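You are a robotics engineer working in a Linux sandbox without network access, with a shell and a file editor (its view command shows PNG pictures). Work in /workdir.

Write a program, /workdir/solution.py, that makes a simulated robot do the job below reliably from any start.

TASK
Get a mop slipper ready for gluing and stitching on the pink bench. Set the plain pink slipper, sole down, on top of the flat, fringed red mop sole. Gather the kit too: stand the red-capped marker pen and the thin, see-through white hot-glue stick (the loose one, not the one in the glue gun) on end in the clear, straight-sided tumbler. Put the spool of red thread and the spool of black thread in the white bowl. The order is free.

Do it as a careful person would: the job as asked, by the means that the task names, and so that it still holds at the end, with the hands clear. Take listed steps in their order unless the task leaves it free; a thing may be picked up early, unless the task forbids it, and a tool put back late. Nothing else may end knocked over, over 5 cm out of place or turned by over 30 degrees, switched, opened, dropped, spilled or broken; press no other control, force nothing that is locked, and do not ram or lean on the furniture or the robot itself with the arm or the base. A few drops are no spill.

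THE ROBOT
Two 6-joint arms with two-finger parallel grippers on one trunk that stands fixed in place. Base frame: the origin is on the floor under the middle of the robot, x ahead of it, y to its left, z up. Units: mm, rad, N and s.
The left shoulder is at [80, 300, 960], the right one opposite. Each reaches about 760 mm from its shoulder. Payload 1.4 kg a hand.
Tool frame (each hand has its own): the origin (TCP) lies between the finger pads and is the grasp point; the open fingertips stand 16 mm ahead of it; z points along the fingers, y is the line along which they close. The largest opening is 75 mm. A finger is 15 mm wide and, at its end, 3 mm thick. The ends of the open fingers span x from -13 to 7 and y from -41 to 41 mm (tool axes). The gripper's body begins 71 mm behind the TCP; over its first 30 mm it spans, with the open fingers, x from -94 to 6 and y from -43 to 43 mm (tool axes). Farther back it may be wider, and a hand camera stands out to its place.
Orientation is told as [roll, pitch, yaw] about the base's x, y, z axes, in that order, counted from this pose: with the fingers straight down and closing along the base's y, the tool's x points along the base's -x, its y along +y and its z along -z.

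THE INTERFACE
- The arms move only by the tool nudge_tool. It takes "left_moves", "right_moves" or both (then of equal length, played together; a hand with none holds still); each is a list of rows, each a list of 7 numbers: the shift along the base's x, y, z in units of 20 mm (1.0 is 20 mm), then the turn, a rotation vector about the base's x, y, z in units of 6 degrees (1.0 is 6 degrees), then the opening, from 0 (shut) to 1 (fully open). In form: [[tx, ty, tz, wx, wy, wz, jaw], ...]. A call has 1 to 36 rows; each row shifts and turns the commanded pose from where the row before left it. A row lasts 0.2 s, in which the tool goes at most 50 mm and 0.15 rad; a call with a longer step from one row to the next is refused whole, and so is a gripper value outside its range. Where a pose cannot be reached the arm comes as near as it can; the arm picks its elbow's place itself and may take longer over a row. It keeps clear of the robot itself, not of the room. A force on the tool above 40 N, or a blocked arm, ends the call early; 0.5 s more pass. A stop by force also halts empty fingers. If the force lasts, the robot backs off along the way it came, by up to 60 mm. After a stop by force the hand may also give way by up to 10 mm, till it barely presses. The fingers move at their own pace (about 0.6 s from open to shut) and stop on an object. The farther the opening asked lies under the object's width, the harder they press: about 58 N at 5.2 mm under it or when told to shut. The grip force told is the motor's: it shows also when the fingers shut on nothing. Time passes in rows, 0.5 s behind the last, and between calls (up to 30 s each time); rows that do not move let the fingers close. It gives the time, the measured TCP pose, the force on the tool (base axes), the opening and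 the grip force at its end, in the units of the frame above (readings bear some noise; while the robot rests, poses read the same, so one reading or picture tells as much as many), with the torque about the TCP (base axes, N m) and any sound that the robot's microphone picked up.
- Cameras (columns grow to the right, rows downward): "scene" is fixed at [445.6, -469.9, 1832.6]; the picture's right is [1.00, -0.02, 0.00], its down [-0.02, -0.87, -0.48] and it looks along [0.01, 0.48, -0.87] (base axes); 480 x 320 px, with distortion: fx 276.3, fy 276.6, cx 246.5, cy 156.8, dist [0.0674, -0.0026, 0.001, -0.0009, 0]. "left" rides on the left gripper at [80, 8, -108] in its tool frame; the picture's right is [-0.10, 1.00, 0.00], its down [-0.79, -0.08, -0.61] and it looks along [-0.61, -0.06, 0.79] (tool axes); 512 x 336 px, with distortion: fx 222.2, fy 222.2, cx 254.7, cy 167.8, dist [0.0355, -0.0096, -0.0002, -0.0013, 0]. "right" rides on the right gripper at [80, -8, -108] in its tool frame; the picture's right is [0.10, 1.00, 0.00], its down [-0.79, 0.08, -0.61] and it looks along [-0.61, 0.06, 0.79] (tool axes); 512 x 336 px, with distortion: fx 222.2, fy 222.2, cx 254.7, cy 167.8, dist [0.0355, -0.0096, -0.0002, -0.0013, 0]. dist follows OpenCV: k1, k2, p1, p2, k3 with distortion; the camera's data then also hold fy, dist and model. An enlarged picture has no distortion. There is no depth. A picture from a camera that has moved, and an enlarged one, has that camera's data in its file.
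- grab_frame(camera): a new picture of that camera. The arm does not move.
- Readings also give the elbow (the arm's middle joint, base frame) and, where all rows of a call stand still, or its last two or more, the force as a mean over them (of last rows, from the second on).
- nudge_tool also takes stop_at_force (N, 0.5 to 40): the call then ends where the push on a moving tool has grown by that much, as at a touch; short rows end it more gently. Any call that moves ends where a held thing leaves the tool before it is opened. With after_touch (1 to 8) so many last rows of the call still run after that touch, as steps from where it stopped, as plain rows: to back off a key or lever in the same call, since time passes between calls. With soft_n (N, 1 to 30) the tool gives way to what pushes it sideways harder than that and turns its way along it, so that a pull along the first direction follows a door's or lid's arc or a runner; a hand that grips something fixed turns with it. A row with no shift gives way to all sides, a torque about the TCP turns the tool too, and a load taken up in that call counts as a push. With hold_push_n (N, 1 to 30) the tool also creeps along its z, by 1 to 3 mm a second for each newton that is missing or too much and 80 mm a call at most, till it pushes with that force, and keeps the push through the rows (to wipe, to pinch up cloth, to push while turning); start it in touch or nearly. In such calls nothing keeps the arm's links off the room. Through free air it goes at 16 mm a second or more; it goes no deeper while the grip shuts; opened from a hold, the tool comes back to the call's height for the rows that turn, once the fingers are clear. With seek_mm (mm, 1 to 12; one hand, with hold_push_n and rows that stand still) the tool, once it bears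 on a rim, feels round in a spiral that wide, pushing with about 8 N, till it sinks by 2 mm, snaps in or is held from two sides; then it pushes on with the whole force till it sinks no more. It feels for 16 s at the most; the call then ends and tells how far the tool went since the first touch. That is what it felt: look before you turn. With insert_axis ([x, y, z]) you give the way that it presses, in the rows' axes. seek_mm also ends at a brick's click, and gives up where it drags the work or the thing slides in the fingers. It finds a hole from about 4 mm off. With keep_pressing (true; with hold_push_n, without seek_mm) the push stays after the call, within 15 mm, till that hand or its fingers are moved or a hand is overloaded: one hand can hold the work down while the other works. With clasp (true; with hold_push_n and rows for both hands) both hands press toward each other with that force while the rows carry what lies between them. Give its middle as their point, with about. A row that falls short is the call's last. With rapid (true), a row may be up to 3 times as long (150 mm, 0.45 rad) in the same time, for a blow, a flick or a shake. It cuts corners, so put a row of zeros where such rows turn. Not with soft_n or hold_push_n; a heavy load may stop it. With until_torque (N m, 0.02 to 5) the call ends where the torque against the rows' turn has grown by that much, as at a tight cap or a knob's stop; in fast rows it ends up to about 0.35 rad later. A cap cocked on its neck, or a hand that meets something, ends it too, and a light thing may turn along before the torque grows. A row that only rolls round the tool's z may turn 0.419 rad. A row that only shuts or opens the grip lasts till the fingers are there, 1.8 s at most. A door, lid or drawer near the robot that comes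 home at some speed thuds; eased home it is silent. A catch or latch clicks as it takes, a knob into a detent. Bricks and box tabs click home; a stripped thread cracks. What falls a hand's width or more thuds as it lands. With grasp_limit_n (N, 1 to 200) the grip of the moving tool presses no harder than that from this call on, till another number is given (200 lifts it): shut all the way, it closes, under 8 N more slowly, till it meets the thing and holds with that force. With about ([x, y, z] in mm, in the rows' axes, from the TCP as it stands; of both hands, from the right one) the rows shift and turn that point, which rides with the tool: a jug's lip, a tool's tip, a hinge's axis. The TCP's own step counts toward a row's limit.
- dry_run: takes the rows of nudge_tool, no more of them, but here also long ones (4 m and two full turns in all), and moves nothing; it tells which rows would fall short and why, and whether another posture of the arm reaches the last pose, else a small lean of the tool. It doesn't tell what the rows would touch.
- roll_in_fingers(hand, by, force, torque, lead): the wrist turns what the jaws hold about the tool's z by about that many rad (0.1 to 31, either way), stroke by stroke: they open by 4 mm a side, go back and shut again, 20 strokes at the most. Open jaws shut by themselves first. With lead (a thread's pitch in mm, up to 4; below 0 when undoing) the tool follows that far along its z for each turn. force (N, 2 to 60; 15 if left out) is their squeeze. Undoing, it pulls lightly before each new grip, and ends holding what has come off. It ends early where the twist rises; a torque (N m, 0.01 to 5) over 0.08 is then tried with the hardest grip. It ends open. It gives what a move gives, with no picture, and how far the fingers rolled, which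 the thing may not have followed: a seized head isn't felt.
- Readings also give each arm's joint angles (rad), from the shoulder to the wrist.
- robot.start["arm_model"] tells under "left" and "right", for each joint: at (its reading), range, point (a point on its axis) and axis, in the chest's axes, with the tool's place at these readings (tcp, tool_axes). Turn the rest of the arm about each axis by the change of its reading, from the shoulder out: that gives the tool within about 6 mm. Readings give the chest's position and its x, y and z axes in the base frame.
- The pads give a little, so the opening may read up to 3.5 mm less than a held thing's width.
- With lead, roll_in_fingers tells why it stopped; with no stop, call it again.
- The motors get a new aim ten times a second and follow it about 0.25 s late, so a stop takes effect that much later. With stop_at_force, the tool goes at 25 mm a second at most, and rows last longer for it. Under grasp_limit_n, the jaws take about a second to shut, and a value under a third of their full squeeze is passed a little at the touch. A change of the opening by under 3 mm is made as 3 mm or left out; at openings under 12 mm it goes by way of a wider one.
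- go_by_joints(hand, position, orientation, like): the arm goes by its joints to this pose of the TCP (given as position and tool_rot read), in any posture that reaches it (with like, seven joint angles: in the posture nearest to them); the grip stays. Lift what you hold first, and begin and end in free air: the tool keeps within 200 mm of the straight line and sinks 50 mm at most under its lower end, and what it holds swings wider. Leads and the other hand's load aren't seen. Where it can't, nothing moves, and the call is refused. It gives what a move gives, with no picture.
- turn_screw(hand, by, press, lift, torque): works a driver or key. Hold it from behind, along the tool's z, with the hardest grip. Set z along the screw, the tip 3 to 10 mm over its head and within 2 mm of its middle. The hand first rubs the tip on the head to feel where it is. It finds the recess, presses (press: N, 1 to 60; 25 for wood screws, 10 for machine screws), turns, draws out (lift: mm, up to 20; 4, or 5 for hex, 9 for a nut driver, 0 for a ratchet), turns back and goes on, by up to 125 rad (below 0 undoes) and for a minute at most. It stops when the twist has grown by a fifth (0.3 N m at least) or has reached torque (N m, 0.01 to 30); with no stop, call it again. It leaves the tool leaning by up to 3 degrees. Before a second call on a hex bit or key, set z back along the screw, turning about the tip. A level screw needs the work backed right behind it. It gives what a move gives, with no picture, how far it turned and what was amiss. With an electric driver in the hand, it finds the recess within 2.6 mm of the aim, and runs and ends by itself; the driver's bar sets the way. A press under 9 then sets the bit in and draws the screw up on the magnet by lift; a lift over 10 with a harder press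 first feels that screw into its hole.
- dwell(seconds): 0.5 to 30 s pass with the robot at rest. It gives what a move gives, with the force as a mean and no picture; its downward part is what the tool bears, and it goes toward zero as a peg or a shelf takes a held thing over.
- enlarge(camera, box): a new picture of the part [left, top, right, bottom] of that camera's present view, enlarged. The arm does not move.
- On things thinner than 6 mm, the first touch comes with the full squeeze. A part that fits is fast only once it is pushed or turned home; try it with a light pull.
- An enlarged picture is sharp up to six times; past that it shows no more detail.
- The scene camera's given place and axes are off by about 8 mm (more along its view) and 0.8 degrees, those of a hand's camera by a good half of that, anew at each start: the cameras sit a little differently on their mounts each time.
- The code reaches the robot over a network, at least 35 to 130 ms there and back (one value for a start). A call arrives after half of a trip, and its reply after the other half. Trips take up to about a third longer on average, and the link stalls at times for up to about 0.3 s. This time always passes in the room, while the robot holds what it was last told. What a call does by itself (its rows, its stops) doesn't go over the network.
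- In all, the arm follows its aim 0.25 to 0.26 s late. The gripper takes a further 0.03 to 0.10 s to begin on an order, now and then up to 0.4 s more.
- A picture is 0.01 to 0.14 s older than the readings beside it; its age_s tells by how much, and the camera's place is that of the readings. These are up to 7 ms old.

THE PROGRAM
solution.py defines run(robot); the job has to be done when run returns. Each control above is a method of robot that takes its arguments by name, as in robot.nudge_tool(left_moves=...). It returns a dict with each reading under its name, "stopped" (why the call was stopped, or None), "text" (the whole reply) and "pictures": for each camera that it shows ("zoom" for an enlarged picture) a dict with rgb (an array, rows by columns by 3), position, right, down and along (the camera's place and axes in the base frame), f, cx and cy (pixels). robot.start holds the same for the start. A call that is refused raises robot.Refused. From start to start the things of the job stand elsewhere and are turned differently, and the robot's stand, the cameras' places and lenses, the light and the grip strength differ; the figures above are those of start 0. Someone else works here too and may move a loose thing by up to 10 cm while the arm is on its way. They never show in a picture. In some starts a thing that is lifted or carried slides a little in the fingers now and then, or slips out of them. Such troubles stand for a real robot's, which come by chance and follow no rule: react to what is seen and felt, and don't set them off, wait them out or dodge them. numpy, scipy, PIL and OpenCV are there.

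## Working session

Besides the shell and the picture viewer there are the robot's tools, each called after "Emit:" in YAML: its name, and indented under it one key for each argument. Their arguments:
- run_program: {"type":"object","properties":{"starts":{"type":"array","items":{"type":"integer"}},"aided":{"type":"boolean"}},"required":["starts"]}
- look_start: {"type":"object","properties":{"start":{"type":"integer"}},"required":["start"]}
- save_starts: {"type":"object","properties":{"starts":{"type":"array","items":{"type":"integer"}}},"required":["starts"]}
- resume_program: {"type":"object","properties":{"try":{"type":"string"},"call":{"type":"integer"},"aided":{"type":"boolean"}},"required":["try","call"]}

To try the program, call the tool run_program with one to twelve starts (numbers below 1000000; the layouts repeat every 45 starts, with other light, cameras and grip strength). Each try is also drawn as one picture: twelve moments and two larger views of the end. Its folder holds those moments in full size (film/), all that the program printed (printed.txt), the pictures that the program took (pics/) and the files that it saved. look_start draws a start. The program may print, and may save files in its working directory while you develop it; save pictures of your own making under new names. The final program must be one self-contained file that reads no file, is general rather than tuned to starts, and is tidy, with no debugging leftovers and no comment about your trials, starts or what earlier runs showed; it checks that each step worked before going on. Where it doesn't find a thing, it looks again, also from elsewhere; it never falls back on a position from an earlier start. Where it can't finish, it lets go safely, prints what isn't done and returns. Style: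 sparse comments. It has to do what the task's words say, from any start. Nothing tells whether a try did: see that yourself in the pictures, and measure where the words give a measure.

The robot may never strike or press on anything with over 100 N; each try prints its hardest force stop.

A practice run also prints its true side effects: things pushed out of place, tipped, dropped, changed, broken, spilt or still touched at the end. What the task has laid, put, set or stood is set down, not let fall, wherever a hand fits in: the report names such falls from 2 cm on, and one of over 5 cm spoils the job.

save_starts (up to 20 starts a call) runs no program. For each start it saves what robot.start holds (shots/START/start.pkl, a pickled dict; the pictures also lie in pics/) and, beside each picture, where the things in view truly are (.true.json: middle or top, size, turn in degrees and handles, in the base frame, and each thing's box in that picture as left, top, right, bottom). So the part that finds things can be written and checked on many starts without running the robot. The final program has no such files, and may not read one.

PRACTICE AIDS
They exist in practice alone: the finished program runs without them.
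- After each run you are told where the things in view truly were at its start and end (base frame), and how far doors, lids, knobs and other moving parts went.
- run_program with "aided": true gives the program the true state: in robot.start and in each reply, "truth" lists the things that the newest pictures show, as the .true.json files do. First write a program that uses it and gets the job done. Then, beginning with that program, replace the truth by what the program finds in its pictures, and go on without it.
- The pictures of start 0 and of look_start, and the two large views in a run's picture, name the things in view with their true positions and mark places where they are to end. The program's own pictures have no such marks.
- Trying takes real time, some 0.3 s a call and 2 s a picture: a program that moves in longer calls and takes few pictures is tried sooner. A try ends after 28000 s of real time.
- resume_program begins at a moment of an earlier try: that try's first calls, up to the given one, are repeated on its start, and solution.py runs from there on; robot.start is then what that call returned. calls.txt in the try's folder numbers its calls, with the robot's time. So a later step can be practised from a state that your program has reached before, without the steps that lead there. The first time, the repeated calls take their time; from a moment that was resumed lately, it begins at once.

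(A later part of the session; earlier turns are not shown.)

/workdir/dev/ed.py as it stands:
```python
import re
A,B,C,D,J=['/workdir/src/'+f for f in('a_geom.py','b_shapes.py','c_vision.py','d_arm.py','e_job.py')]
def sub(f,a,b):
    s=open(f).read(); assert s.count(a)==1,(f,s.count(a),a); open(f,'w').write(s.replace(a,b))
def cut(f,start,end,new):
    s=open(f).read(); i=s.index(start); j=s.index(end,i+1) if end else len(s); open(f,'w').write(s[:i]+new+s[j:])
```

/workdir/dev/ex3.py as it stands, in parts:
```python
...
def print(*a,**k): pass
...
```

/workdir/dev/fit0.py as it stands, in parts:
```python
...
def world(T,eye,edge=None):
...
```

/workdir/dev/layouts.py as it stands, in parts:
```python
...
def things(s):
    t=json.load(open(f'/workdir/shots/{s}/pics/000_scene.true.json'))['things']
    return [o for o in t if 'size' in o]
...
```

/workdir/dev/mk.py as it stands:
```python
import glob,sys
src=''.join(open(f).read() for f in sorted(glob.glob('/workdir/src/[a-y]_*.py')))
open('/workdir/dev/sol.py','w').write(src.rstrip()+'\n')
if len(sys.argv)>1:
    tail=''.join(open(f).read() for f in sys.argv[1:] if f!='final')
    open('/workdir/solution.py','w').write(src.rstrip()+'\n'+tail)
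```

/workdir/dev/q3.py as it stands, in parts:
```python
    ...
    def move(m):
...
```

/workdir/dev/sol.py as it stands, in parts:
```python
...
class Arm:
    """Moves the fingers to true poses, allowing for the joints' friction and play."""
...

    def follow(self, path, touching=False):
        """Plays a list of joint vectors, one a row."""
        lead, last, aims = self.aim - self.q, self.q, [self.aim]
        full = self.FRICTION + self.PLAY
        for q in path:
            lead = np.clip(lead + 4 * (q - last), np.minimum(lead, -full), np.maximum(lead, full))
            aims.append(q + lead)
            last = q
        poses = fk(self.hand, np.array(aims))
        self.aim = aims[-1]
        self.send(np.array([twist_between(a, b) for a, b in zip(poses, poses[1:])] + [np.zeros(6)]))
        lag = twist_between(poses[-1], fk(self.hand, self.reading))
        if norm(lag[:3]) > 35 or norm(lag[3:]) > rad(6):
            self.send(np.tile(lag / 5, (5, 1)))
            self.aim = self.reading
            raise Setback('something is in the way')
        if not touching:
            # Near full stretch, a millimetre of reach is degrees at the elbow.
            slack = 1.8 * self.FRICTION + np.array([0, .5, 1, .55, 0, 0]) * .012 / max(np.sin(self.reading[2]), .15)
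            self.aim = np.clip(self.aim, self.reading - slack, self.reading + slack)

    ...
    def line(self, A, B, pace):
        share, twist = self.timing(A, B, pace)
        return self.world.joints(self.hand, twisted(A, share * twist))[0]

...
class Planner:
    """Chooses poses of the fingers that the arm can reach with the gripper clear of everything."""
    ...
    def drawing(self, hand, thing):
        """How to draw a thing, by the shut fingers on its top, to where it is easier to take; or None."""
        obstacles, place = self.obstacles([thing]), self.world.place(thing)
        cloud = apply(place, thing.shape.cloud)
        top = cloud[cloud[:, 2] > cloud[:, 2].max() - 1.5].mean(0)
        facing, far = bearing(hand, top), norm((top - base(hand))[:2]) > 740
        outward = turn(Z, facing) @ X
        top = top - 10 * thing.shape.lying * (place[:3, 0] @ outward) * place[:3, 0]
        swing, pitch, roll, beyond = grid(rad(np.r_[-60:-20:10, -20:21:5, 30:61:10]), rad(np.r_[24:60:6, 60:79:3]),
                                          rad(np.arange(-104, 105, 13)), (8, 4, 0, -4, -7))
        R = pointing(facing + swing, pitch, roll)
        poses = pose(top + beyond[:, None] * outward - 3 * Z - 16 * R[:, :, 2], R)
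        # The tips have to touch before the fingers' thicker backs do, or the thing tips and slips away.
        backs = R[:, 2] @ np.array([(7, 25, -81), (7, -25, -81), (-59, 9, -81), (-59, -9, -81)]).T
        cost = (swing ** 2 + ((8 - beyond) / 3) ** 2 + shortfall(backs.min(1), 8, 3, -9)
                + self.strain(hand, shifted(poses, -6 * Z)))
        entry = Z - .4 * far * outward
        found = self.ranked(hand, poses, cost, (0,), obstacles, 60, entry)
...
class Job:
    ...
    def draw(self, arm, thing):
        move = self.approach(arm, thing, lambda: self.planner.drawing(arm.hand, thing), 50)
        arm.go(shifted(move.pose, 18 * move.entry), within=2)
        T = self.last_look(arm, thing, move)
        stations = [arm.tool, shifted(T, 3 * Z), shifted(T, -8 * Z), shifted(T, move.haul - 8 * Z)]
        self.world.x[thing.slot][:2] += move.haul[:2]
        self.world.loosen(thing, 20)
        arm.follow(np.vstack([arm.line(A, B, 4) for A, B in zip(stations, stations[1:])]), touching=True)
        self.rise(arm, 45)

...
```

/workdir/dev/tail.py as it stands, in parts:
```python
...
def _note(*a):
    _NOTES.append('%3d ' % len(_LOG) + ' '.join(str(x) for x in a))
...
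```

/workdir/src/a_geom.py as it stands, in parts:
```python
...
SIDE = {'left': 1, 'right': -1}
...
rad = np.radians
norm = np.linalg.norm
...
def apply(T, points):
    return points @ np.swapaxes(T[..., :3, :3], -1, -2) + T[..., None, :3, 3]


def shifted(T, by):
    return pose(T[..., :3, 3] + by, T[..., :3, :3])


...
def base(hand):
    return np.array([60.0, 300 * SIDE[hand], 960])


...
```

```bash
cd /workdir/dev && cp -r ../src ../src_bak9 && python3 - <<'E'
from ed import *
sub(D,'''    def follow(self, path, touching=False):
        """Plays a list of joint vectors, one a row."""
''','''    def follow(self, path, touching=False, leading=True):
        """Plays a list of joint vectors, one a row; `leading` aims ahead of each joint by its friction."""
''')
sub(D,'aims.append(q + lead)','aims.append(q + leading * lead)')
sub(D,'''rad(np.arange(-104, 105, 13)), (8, 4, 0, -4, -7))''','''rad(np.arange(-104, 105, 13)), LANDINGS(thing))''')
sub(J,'''        stations = [arm.tool, shifted(T, 3 * Z), shifted(T, -8 * Z), shifted(T, move.haul - 8 * Z)]
''','''        stations = [arm.tool, T, shifted(T, -DEPTH[0] * Z), shifted(T, move.haul - DEPTH[1] * Z)]
''')
sub(J,'''arm.line(A, B, 4) for A, B in zip(stations, stations[1:])]), touching=True)''','''arm.line(A, B, PACE) for A, B in zip(stations, stations[1:])]), True, leading=False)''')
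E
cat > force3.py <<'E'

_init = Job.__init__
def _only(self, robot):
    global _B, DEPTH, PACE
    _init(self, robot); self.items = [self.world.things[n] for n in ('red spool',)]
    k = int(round(10 * robot.start['left_position'][0] + 10 * robot.start['right_position'][2]))
    _B = (-8, -5, -2)[k % 3]; DEPTH = ((10, 4), (14, 12))[k // 3 % 2]; PACE = 5
    _note('VARIANT', _B, DEPTH, PACE)
Job.__init__ = _only
def LANDINGS(thing):
    far = min(norm((_W[0].x[thing.slot][:2] - base(h)[:2])) for h in SIDE)
    return (8, 4, 0, -4, -7) if thing.shape.lying else (_B, -8) if far > 745 else (8,)
_choose = Planner.choose
_W = []
def _forced(self, things):
    _W[:] = [self.world]
    if not things or things[0].tries >= 3: return None
    c = _choose(self, things)
    if c and c[2] != 'draw': _note('GRASPABLE'); return None
    return c
Planner.choose = _forced
_follow = Arm.follow
def _split(self, path, touching=False, leading=True):
    if leading: return _follow(self, path, touching)
    _note('BEFORE is', apply(self.tool, 16 * Z)[0], 'map', self.world.x[self.world.things['red spool'].slot])
    _follow(self, path, touching, leading)
    _note('STROKE is', apply(self.tool, 16 * Z)[0], 'lag', np.degrees(self.aim - self.reading), 'q', np.degrees(self.q))
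Arm.follow = _split
E
python3 mk.py tail.py force3.py; python3 -c "print([39+45*k for k in range(120,132)],[18+45*k for k in range(120,126)])"
```

```text
[5439, 5484, 5529, 5574, 5619, 5664, 5709, 5754, 5799, 5844, 5889, 5934] [5418, 5463, 5508, 5553, 5598, 5643]
```

Emit:
run_program:
  starts: [354,579,5439,5484,5529,5574,5619,5664,5709,5754,5799,5844]
  aided: true

```text
start 354: the program ran to its end; ended at 234 s after 95 calls; force stops 0; side effects: none; picture: runs/045_start354/film.png
truly, at the start (base frame, mm): thread spool middle [764.0, -13.0, 821.0], turned -22.0 degrees; white bowl middle [521.0, 82.0, 831.0], turned 87.0 degrees; thread spool middle [542.0, -188.0, 821.0], turned 112.0 degrees; glue stick middle [466.0, -164.0, 803.0], turned 77.0 degrees; tumbler middle [674.0, -95.0, 855.0], turned -120.0 degrees; marker pen middle [523.0, -300.0, 809.0], turned 57.0 degrees; right-foot plain slipper middle [600.0, 261.0, 834.0], turned 0.0 degrees; mop sole middle [583.0, 486.0, 808.0], turned 2.0 degrees; craft drawer middle [670.0, 350.0, 673.0], slid to 0.0 (shut 0.0, open 340.0); mending drawer middle [670.0, -183.0, 673.0], slid to 0.0 (shut 0.0, open 340.0)
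truly, at the end (base frame, mm): thread spool middle [704.0, -2.0, 814.0], turned -136.0 degrees; white bowl middle [521.0, 82.0, 831.0], turned 87.0 degrees; thread spool middle [542.0, -188.0, 821.0], turned 112.0 degrees; glue stick middle [466.0, -164.0, 803.0], turned 77.0 degrees; tumbler middle [674.0, -95.0, 855.0], turned -120.0 degrees; marker pen middle [523.0, -300.0, 809.0], turned 57.0 degrees; right-foot plain slipper middle [600.0, 261.0, 834.0], turned 0.0 degrees; mop sole middle [583.0, 486.0, 808.0], turned 2.0 degrees
truly, parts that move: craft drawer slides from 0 (shut) to 340 (open) mm: 0 at the start, 0 to 0 on the way, 0 at the end; mending drawer slides from 0 (shut) to 340 (open) mm: 0 at the start, 0 to 0 on the way, 0 at the end; glue gun trigger slides from 0 (shut) to 14 (open) mm: -0 at the start, -0 to -0 on the way, -0 at the end; loaded glue stick slides from 0 (shut) to 80 (open) mm: 0 at the start, 0 to 0 on the way, 0 at the end; glue gun switch slides from 0 (shut) to 12 (open) mm: 0 at the start, 0 to 0 on the way, 0 at the end
Not done: the red spool is not in its place (bowl).

start 579: the program ran to its end; ended at 196 s after 64 calls; force stops 0; side effects: none; picture: runs/045_start579/film.png
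truly, at the start (base frame, mm): thread spool middle [764.0, -13.0, 821.0], turned -22.0 degrees; white bowl middle [521.0, 82.0, 831.0], turned 87.0 degrees; thread spool middle [542.0, -188.0, 821.0], turned 112.0 degrees; glue stick middle [466.0, -164.0, 803.0], turned 77.0 degrees; tumbler middle [674.0, -95.0, 855.0], turned -120.0 degrees; marker pen middle [523.0, -300.0, 809.0], turned 57.0 degrees; right-foot plain slipper middle [600.0, 261.0, 834.0], turned 0.0 degrees; mop sole middle [583.0, 486.0, 808.0], turned 2.0 degrees; craft drawer middle [670.0, 350.0, 673.0], slid to 0.0 (shut 0.0, open 340.0); mending drawer middle [670.0, -183.0, 673.0], slid to 0.0 (shut 0.0, open 340.0)
truly, at the end (base frame, mm): 
truly, parts that move: craft drawer slides from 0 (shut) to 340 (open) mm: 0 at the start, 0 to 0 on the way, 0 at the end; mending drawer slides from 0 (shut) to 340 (open) mm: 0 at the start, 0 to 0 on the way, 0 at the end; glue gun trigger slides from 0 (shut) to 14 (open) mm: -0 at the start, -0 to -0 on the way, -0 at the end; loaded glue stick slides from 0 (shut) to 80 (open) mm: 0 at the start, 0 to 0 on the way, 0 at the end
Not done: the red spool is not in its place (bowl).

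start 5439: the program ran to its end; ended at 94 s after 41 calls; force stops 0; side effects: none; picture: runs/045_start5439/film.png
truly, at the start (base frame, mm): thread spool middle [764.0, -13.0, 821.0], turned -22.0 degrees; white bowl middle [521.0, 82.0, 831.0], turned 87.0 degrees; thread spool middle [542.0, -188.0, 821.0], turned 112.0 degrees; glue stick middle [466.0, -164.0, 803.0], turned 77.0 degrees; tumbler middle [674.0, -95.0, 855.0], turned -120.0 degrees; marker pen middle [523.0, -300.0, 809.0], turned 57.0 degrees; right-foot plain slipper middle [600.0, 261.0, 834.0], turned 0.0 degrees; mop sole middle [583.0, 486.0, 808.0], turned 2.0 degrees; craft drawer middle [670.0, 350.0, 673.0], slid to 0.0 (shut 0.0, open 340.0); mending drawer middle [670.0, -183.0, 673.0], slid to 0.0 (shut 0.0, open 340.0)
truly, at the end (base frame, mm): thread spool middle [832.0, -14.0, 821.0], turned -24.0 degrees; white bowl middle [521.0, 82.0, 831.0], turned 87.0 degrees; thread spool middle [542.0, -188.0, 821.0], turned 112.0 degrees; glue stick middle [466.0, -164.0, 803.0], turned 77.0 degrees; tumbler middle [674.0, -95.0, 855.0], turned -120.0 degrees; marker pen middle [523.0, -300.0, 809.0], turned 57.0 degrees; right-foot plain slipper middle [600.0, 261.0, 834.0], turned 0.0 degrees; mop sole middle [583.0, 486.0, 808.0], turned 2.0 degrees
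truly, parts that move: craft drawer slides from 0 (shut) to 340 (open) mm: 0 at the start, 0 to 0 on the way, 0 at the end; mending drawer slides from 0 (shut) to 340 (open) mm: 0 at the start, 0 to 0 on the way, 0 at the end; glue gun trigger slides from 0 (shut) to 14 (open) mm: -0 at the start, -0 to -0 on the way, -0 at the end; loaded glue stick slides from 0 (shut) to 80 (open) mm: 0 at the start, 0 to 0 on the way, 0 at the end
Not done: the red spool is not in its place (bowl).

start 5484: the program ran to its end; ended at 324 s after 119 calls; force stops 0; side effects: none; picture: runs/045_start5484/film.png
truly, at the start (base frame, mm): thread spool middle [764.0, -13.0, 821.0], turned -22.0 degrees; white bowl middle [521.0, 82.0, 831.0], turned 87.0 degrees; thread spool middle [542.0, -188.0, 821.0], turned 112.0 degrees; glue stick middle [466.0, -164.0, 803.0], turned 77.0 degrees; tumbler middle [674.0, -95.0, 855.0], turned -120.0 degrees; marker pen middle [523.0, -300.0, 809.0], turned 57.0 degrees; right-foot plain slipper middle [600.0, 261.0, 834.0], turned 0.0 degrees; mop sole middle [583.0, 486.0, 808.0], turned 2.0 degrees; craft drawer middle [670.0, 350.0, 673.0], slid to 0.0 (shut 0.0, open 340.0); mending drawer middle [670.0, -183.0, 673.0], slid to 0.0 (shut 0.0, open 340.0)
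truly, at the end (base frame, mm): thread spool middle [783.0, -19.0, 821.0], turned 9.0 degrees; white bowl middle [520.0, 82.0, 831.0], turned 88.0 degrees; thread spool middle [542.0, -188.0, 821.0], turned 112.0 degrees; glue stick middle [466.0, -164.0, 803.0], turned 77.0 degrees; tumbler middle [674.0, -95.0, 855.0], turned -120.0 degrees; marker pen middle [523.0, -300.0, 809.0], turned 57.0 degrees; right-foot plain slipper middle [600.0, 261.0, 834.0], turned 0.0 degrees; mop sole middle [583.0, 486.0, 808.0], turned 2.0 degrees
truly, parts that move: craft drawer slides from 0 (shut) to 340 (open) mm: 0 at the start, 0 to 0 on the way, 0 at the end; mending drawer slides from 0 (shut) to 340 (open) mm: 0 at the start, 0 to 0 on the way, 0 at the end; glue gun trigger slides from 0 (shut) to 14 (open) mm: -0 at the start, -0 to -0 on the way, -0 at the end; loaded glue stick slides from 0 (shut) to 80 (open) mm: 0 at the start, 0 to 0 on the way, 0 at the end
Not done: the red spool is not in its place (bowl).

start 5529: the program ran to its end; ended at 215 s after 95 calls; force stops 0; side effects: none; picture: runs/045_start5529/film.png
truly, at the start (base frame, mm): thread spool middle [764.0, -13.0, 821.0], turned -22.0 degrees; white bowl middle [521.0, 82.0, 831.0], turned 87.0 degrees; thread spool middle [542.0, -188.0, 821.0], turned 112.0 degrees; glue stick middle [466.0, -164.0, 803.0], turned 77.0 degrees; tumbler middle [674.0, -95.0, 855.0], turned -120.0 degrees; marker pen middle [523.0, -300.0, 809.0], turned 57.0 degrees; right-foot plain slipper middle [600.0, 261.0, 834.0], turned 0.0 degrees; mop sole middle [583.0, 486.0, 808.0], turned 2.0 degrees; craft drawer middle [670.0, 350.0, 673.0], slid to 0.0 (shut 0.0, open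 340.0); mending drawer middle [670.0, -183.0, 673.0], slid to 0.0 (shut 0.0, open 340.0)
truly, at the end (base frame, mm): thread spool middle [783.0, -18.0, 821.0], turned 26.0 degrees; white bowl middle [521.0, 82.0, 831.0], turned 87.0 degrees; thread spool middle [542.0, -188.0, 821.0], turned 112.0 degrees; glue stick middle [466.0, -164.0, 803.0], turned 77.0 degrees; tumbler middle [674.0, -95.0, 855.0], turned -120.0 degrees; marker pen middle [523.0, -300.0, 809.0], turned 57.0 degrees; right-foot plain slipper middle [600.0, 261.0, 834.0], turned 0.0 degrees; mop sole middle [583.0, 486.0, 808.0], turned 2.0 degrees
truly, parts that move: craft drawer slides from 0 (shut) to 340 (open) mm: 0 at the start, 0 to 0 on the way, 0 at the end; mending drawer slides from 0 (shut) to 340 (open) mm: 0 at the start, 0 to 0 on the way, 0 at the end; glue gun trigger slides from 0 (shut) to 14 (open) mm: -0 at the start, -0 to -0 on the way, -0 at the end; loaded glue stick slides from 0 (shut) to 80 (open) mm: 0 at the start, 0 to 0 on the way, 0 at the end
Not done: the red spool is not in its place (bowl).

start 5574: the program ran to its end; ended at 147 s after 64 calls; force stops 0; side effects: none; picture: runs/045_start5574/film.png
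truly, at the start (base frame, mm): thread spool middle [764.0, -13.0, 821.0], turned -22.0 degrees; white bowl middle [521.0, 82.0, 831.0], turned 87.0 degrees; thread spool middle [542.0, -188.0, 821.0], turned 112.0 degrees; glue stick middle [466.0, -164.0, 803.0], turned 77.0 degrees; tumbler middle [674.0, -95.0, 855.0], turned -120.0 degrees; marker pen middle [523.0, -300.0, 809.0], turned 57.0 degrees; right-foot plain slipper middle [600.0, 261.0, 834.0], turned 0.0 degrees; mop sole middle [583.0, 486.0, 808.0], turned 2.0 degrees; craft drawer middle [670.0, 350.0, 673.0], slid to 0.0 (shut 0.0, open 340.0); mending drawer middle [670.0, -183.0, 673.0], slid to 0.0 (shut 0.0, open 340.0)
truly, at the end (base frame, mm): 
truly, parts that move: craft drawer slides from 0 (shut) to 340 (open) mm: 0 at the start, 0 to 0 on the way, 0 at the end; mending drawer slides from 0 (shut) to 340 (open) mm: 0 at the start, 0 to 0 on the way, 0 at the end; glue gun trigger slides from 0 (shut) to 14 (open) mm: -0 at the start, -0 to -0 on the way, -0 at the end; loaded glue stick slides from 0 (shut) to 80 (open) mm: 0 at the start, 0 to 0 on the way, 0 at the end
Not done: the red spool is not in its place (bowl).

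start 5619: the program ran to its end; ended at 99 s after 41 calls; force stops 0; side effects: none; picture: runs/045_start5619/film.png
truly, at the start (base frame, mm): thread spool middle [764.0, -13.0, 821.0], turned -22.0 degrees; white bowl middle [521.0, 82.0, 831.0], turned 87.0 degrees; thread spool middle [542.0, -188.0, 821.0], turned 112.0 degrees; glue stick middle [466.0, -164.0, 803.0], turned 77.0 degrees; tumbler middle [674.0, -95.0, 855.0], turned -120.0 degrees; marker pen middle [523.0, -300.0, 809.0], turned 57.0 degrees; right-foot plain slipper middle [600.0, 261.0, 834.0], turned 0.0 degrees; mop sole middle [583.0, 486.0, 808.0], turned 2.0 degrees; craft drawer middle [670.0, 350.0, 673.0], slid to 0.0 (shut 0.0, open 340.0); mending drawer middle [670.0, -183.0, 673.0], slid to 0.0 (shut 0.0, open 340.0)
truly, at the end (base frame, mm): thread spool middle [766.0, -100.0, 821.0], turned -19.0 degrees; white bowl middle [521.0, 82.0, 831.0], turned 87.0 degrees; thread spool middle [542.0, -188.0, 821.0], turned 112.0 degrees; glue stick middle [466.0, -164.0, 803.0], turned 77.0 degrees; tumbler middle [674.0, -95.0, 855.0], turned -120.0 degrees; marker pen middle [523.0, -300.0, 809.0], turned 57.0 degrees; right-foot plain slipper middle [600.0, 261.0, 834.0], turned 0.0 degrees; mop sole middle [583.0, 486.0, 808.0], turned 2.0 degrees
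truly, parts that move: craft drawer slides from 0 (shut) to 340 (open) mm: 0 at the start, 0 to 0 on the way, 0 at the end; mending drawer slides from 0 (shut) to 340 (open) mm: 0 at the start, 0 to 0 on the way, 0 at the end; glue gun trigger slides from 0 (shut) to 14 (open) mm: -0 at the start, -0 to -0 on the way, -0 at the end; loaded glue stick slides from 0 (shut) to 80 (open) mm: 0 at the start, 0 to 0 on the way, 0 at the end
Not done: the red spool is not in its place (bowl).

start 5664: the program ran to its end; ended at 183 s after 79 calls; force stops 0; side effects: none; picture: runs/045_start5664/film.png
truly, at the start (base frame, mm): thread spool middle [764.0, -13.0, 821.0], turned -22.0 degrees; white bowl middle [521.0, 82.0, 831.0], turned 87.0 degrees; thread spool middle [542.0, -188.0, 821.0], turned 112.0 degrees; glue stick middle [466.0, -164.0, 803.0], turned 77.0 degrees; tumbler middle [674.0, -95.0, 855.0], turned -120.0 degrees; marker pen middle [523.0, -300.0, 809.0], turned 57.0 degrees; right-foot plain slipper middle [600.0, 261.0, 834.0], turned 0.0 degrees; mop sole middle [583.0, 486.0, 808.0], turned 2.0 degrees; craft drawer middle [670.0, 350.0, 673.0], slid to 0.0 (shut 0.0, open 340.0); mending drawer middle [670.0, -183.0, 673.0], slid to 0.0 (shut 0.0, open 340.0)
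truly, at the end (base frame, mm): 
truly, parts that move: craft drawer slides from 0 (shut) to 340 (open) mm: 0 at the start, 0 to 0 on the way, 0 at the end; mending drawer slides from 0 (shut) to 340 (open) mm: 0 at the start, 0 to 0 on the way, 0 at the end; glue gun trigger slides from 0 (shut) to 14 (open) mm: -0 at the start, -0 to -0 on the way, -0 at the end; loaded glue stick slides from 0 (shut) to 80 (open) mm: 0 at the start, 0 to 0 on the way, 0 at the end
Not done: the red spool is not in its place (bowl).

start 5709: the program ran to its end; ended at 146 s after 64 calls; force stops 0; side effects: none; picture: runs/045_start5709/film.png
truly, at the start (base frame, mm): thread spool middle [764.0, -13.0, 821.0], turned -22.0 degrees; white bowl middle [521.0, 82.0, 831.0], turned 87.0 degrees; thread spool middle [542.0, -188.0, 821.0], turned 112.0 degrees; glue stick middle [466.0, -164.0, 803.0], turned 77.0 degrees; tumbler middle [674.0, -95.0, 855.0], turned -120.0 degrees; marker pen middle [523.0, -300.0, 809.0], turned 57.0 degrees; right-foot plain slipper middle [600.0, 261.0, 834.0], turned 0.0 degrees; mop sole middle [583.0, 486.0, 808.0], turned 2.0 degrees; craft drawer middle [670.0, 350.0, 673.0], slid to 0.0 (shut 0.0, open 340.0); mending drawer middle [670.0, -183.0, 673.0], slid to 0.0 (shut 0.0, open 340.0)
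truly, at the end (base frame, mm): thread spool middle [726.0, 22.0, 821.0], turned 92.0 degrees; white bowl middle [518.0, 83.0, 831.0], turned 86.0 degrees; thread spool middle [542.0, -188.0, 821.0], turned 112.0 degrees; glue stick middle [466.0, -164.0, 803.0], turned 77.0 degrees; tumbler middle [674.0, -95.0, 855.0], turned -120.0 degrees; marker pen middle [523.0, -300.0, 809.0], turned 57.0 degrees; right-foot plain slipper middle [600.0, 261.0, 834.0], turned 0.0 degrees; mop sole middle [583.0, 486.0, 808.0], turned 2.0 degrees
truly, parts that move: craft drawer slides from 0 (shut) to 340 (open) mm: 0 at the start, 0 to 0 on the way, 0 at the end; mending drawer slides from 0 (shut) to 340 (open) mm: 0 at the start, 0 to 0 on the way, 0 at the end; glue gun trigger slides from 0 (shut) to 14 (open) mm: -0 at the start, -0 to -0 on the way, -0 at the end; loaded glue stick slides from 0 (shut) to 80 (open) mm: 0 at the start, 0 to 0 on the way, 0 at the end
Not done: the red spool is not in its place (bowl).

start 5754: the program ran to its end; ended at 182 s after 79 calls; force stops 0; side effects: none; picture: runs/045_start5754/film.png
truly, at the start (base frame, mm): thread spool middle [764.0, -13.0, 821.0], turned -22.0 degrees; white bowl middle [521.0, 82.0, 831.0], turned 87.0 degrees; thread spool middle [542.0, -188.0, 821.0], turned 112.0 degrees; glue stick middle [466.0, -164.0, 803.0], turned 77.0 degrees; tumbler middle [674.0, -95.0, 855.0], turned -120.0 degrees; marker pen middle [523.0, -300.0, 809.0], turned 57.0 degrees; right-foot plain slipper middle [600.0, 261.0, 834.0], turned 0.0 degrees; mop sole middle [583.0, 486.0, 808.0], turned 2.0 degrees; craft drawer middle [670.0, 350.0, 673.0], slid to 0.0 (shut 0.0, open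 340.0); mending drawer middle [670.0, -183.0, 673.0], slid to 0.0 (shut 0.0, open 340.0)
truly, at the end (base frame, mm): thread spool middle [719.0, 26.0, 821.0], turned 121.0 degrees; white bowl middle [521.0, 82.0, 831.0], turned 87.0 degrees; thread spool middle [542.0, -188.0, 821.0], turned 112.0 degrees; glue stick middle [466.0, -164.0, 803.0], turned 77.0 degrees; tumbler middle [674.0, -95.0, 855.0], turned -120.0 degrees; marker pen middle [523.0, -300.0, 809.0], turned 57.0 degrees; right-foot plain slipper middle [600.0, 261.0, 834.0], turned 0.0 degrees; mop sole middle [583.0, 486.0, 808.0], turned 2.0 degrees
truly, parts that move: craft drawer slides from 0 (shut) to 340 (open) mm: 0 at the start, 0 to 0 on the way, 0 at the end; mending drawer slides from 0 (shut) to 340 (open) mm: 0 at the start, 0 to 0 on the way, 0 at the end; glue gun trigger slides from 0 (shut) to 14 (open) mm: -0 at the start, -0 to -0 on the way, -0 at the end; loaded glue stick slides from 0 (shut) to 80 (open) mm: 0 at the start, 0 to 0 on the way, 0 at the end; glue gun switch slides from 0 (shut) to 12 (open) mm: 0 at the start, 0 to 0 on the way, 0 at the end
Not done: the red spool is not in its place (bowl).

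start 5799: the program ran to its end; ended at 190 s after 83 calls; force stops 0; side effects: none; picture: runs/045_start5799/film.png
truly, at the start (base frame, mm): thread spool middle [764.0, -13.0, 821.0], turned -22.0 degrees; white bowl middle [521.0, 82.0, 831.0], turned 87.0 degrees; thread spool middle [542.0, -188.0, 821.0], turned 112.0 degrees; glue stick middle [466.0, -164.0, 803.0], turned 77.0 degrees; tumbler middle [674.0, -95.0, 855.0], turned -120.0 degrees; marker pen middle [523.0, -300.0, 809.0], turned 57.0 degrees; right-foot plain slipper middle [600.0, 261.0, 834.0], turned 0.0 degrees; mop sole middle [583.0, 486.0, 808.0], turned 2.0 degrees; craft drawer middle [670.0, 350.0, 673.0], slid to 0.0 (shut 0.0, open 340.0); mending drawer middle [670.0, -183.0, 673.0], slid to 0.0 (shut 0.0, open 340.0)
truly, at the end (base frame, mm): thread spool middle [726.0, 16.0, 821.0], turned 147.0 degrees; white bowl middle [503.0, 101.0, 831.0], turned 91.0 degrees; thread spool middle [542.0, -188.0, 821.0], turned 112.0 degrees; glue stick middle [466.0, -164.0, 803.0], turned 77.0 degrees; tumbler middle [674.0, -95.0, 855.0], turned -120.0 degrees; marker pen middle [523.0, -300.0, 809.0], turned 57.0 degrees; right-foot plain slipper middle [600.0, 261.0, 834.0], turned 0.0 degrees; mop sole middle [583.0, 486.0, 808.0], turned 2.0 degrees
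truly, parts that move: craft drawer slides from 0 (shut) to 340 (open) mm: 0 at the start, 0 to 0 on the way, 0 at the end; mending drawer slides from 0 (shut) to 340 (open) mm: 0 at the start, 0 to 0 on the way, 0 at the end; glue gun trigger slides from 0 (shut) to 14 (open) mm: -0 at the start, -0 to -0 on the way, -0 at the end; loaded glue stick slides from 0 (shut) to 80 (open) mm: 0 at the start, 0 to 0 on the way, 0 at the end
Not done: the red spool is not in its place (bowl).

start 5844: the program ran to its end; ended at 151 s after 65 calls; force stops 0; side effects: none; picture: runs/045_start5844/film.png
truly, at the start (base frame, mm): thread spool middle [764.0, -13.0, 821.0], turned -22.0 degrees; white bowl middle [521.0, 82.0, 831.0], turned 87.0 degrees; thread spool middle [542.0, -188.0, 821.0], turned 112.0 degrees; glue stick middle [466.0, -164.0, 803.0], turned 77.0 degrees; tumbler middle [674.0, -95.0, 855.0], turned -120.0 degrees; marker pen middle [523.0, -300.0, 809.0], turned 57.0 degrees; right-foot plain slipper middle [600.0, 261.0, 834.0], turned 0.0 degrees; mop sole middle [583.0, 486.0, 808.0], turned 2.0 degrees; craft drawer middle [670.0, 350.0, 673.0], slid to 0.0 (shut 0.0, open 340.0); mending drawer middle [670.0, -183.0, 673.0], slid to 0.0 (shut 0.0, open 340.0)
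truly, at the end (base frame, mm): thread spool middle [714.0, 19.0, 821.0], turned 130.0 degrees; white bowl middle [504.0, 100.0, 831.0], turned 90.0 degrees; thread spool middle [542.0, -188.0, 821.0], turned 112.0 degrees; glue stick middle [466.0, -164.0, 803.0], turned 77.0 degrees; tumbler middle [674.0, -95.0, 855.0], turned -120.0 degrees; marker pen middle [523.0, -300.0, 809.0], turned 57.0 degrees; right-foot plain slipper middle [600.0, 261.0, 834.0], turned 0.0 degrees; mop sole middle [583.0, 486.0, 808.0], turned 2.0 degrees
truly, parts that move: craft drawer slides from 0 (shut) to 340 (open) mm: 0 at the start, 0 to 0 on the way, 0 at the end; mending drawer slides from 0 (shut) to 340 (open) mm: 0 at the start, 0 to 0 on the way, 0 at the end; glue gun trigger slides from 0 (shut) to 14 (open) mm: -0 at the start, -0 to -0 on the way, -0 at the end; loaded glue stick slides from 0 (shut) to 80 (open) mm: 0 at the start, 0 to 0 on the way, 0 at the end
Not done: the red spool is not in its place (bowl).
```

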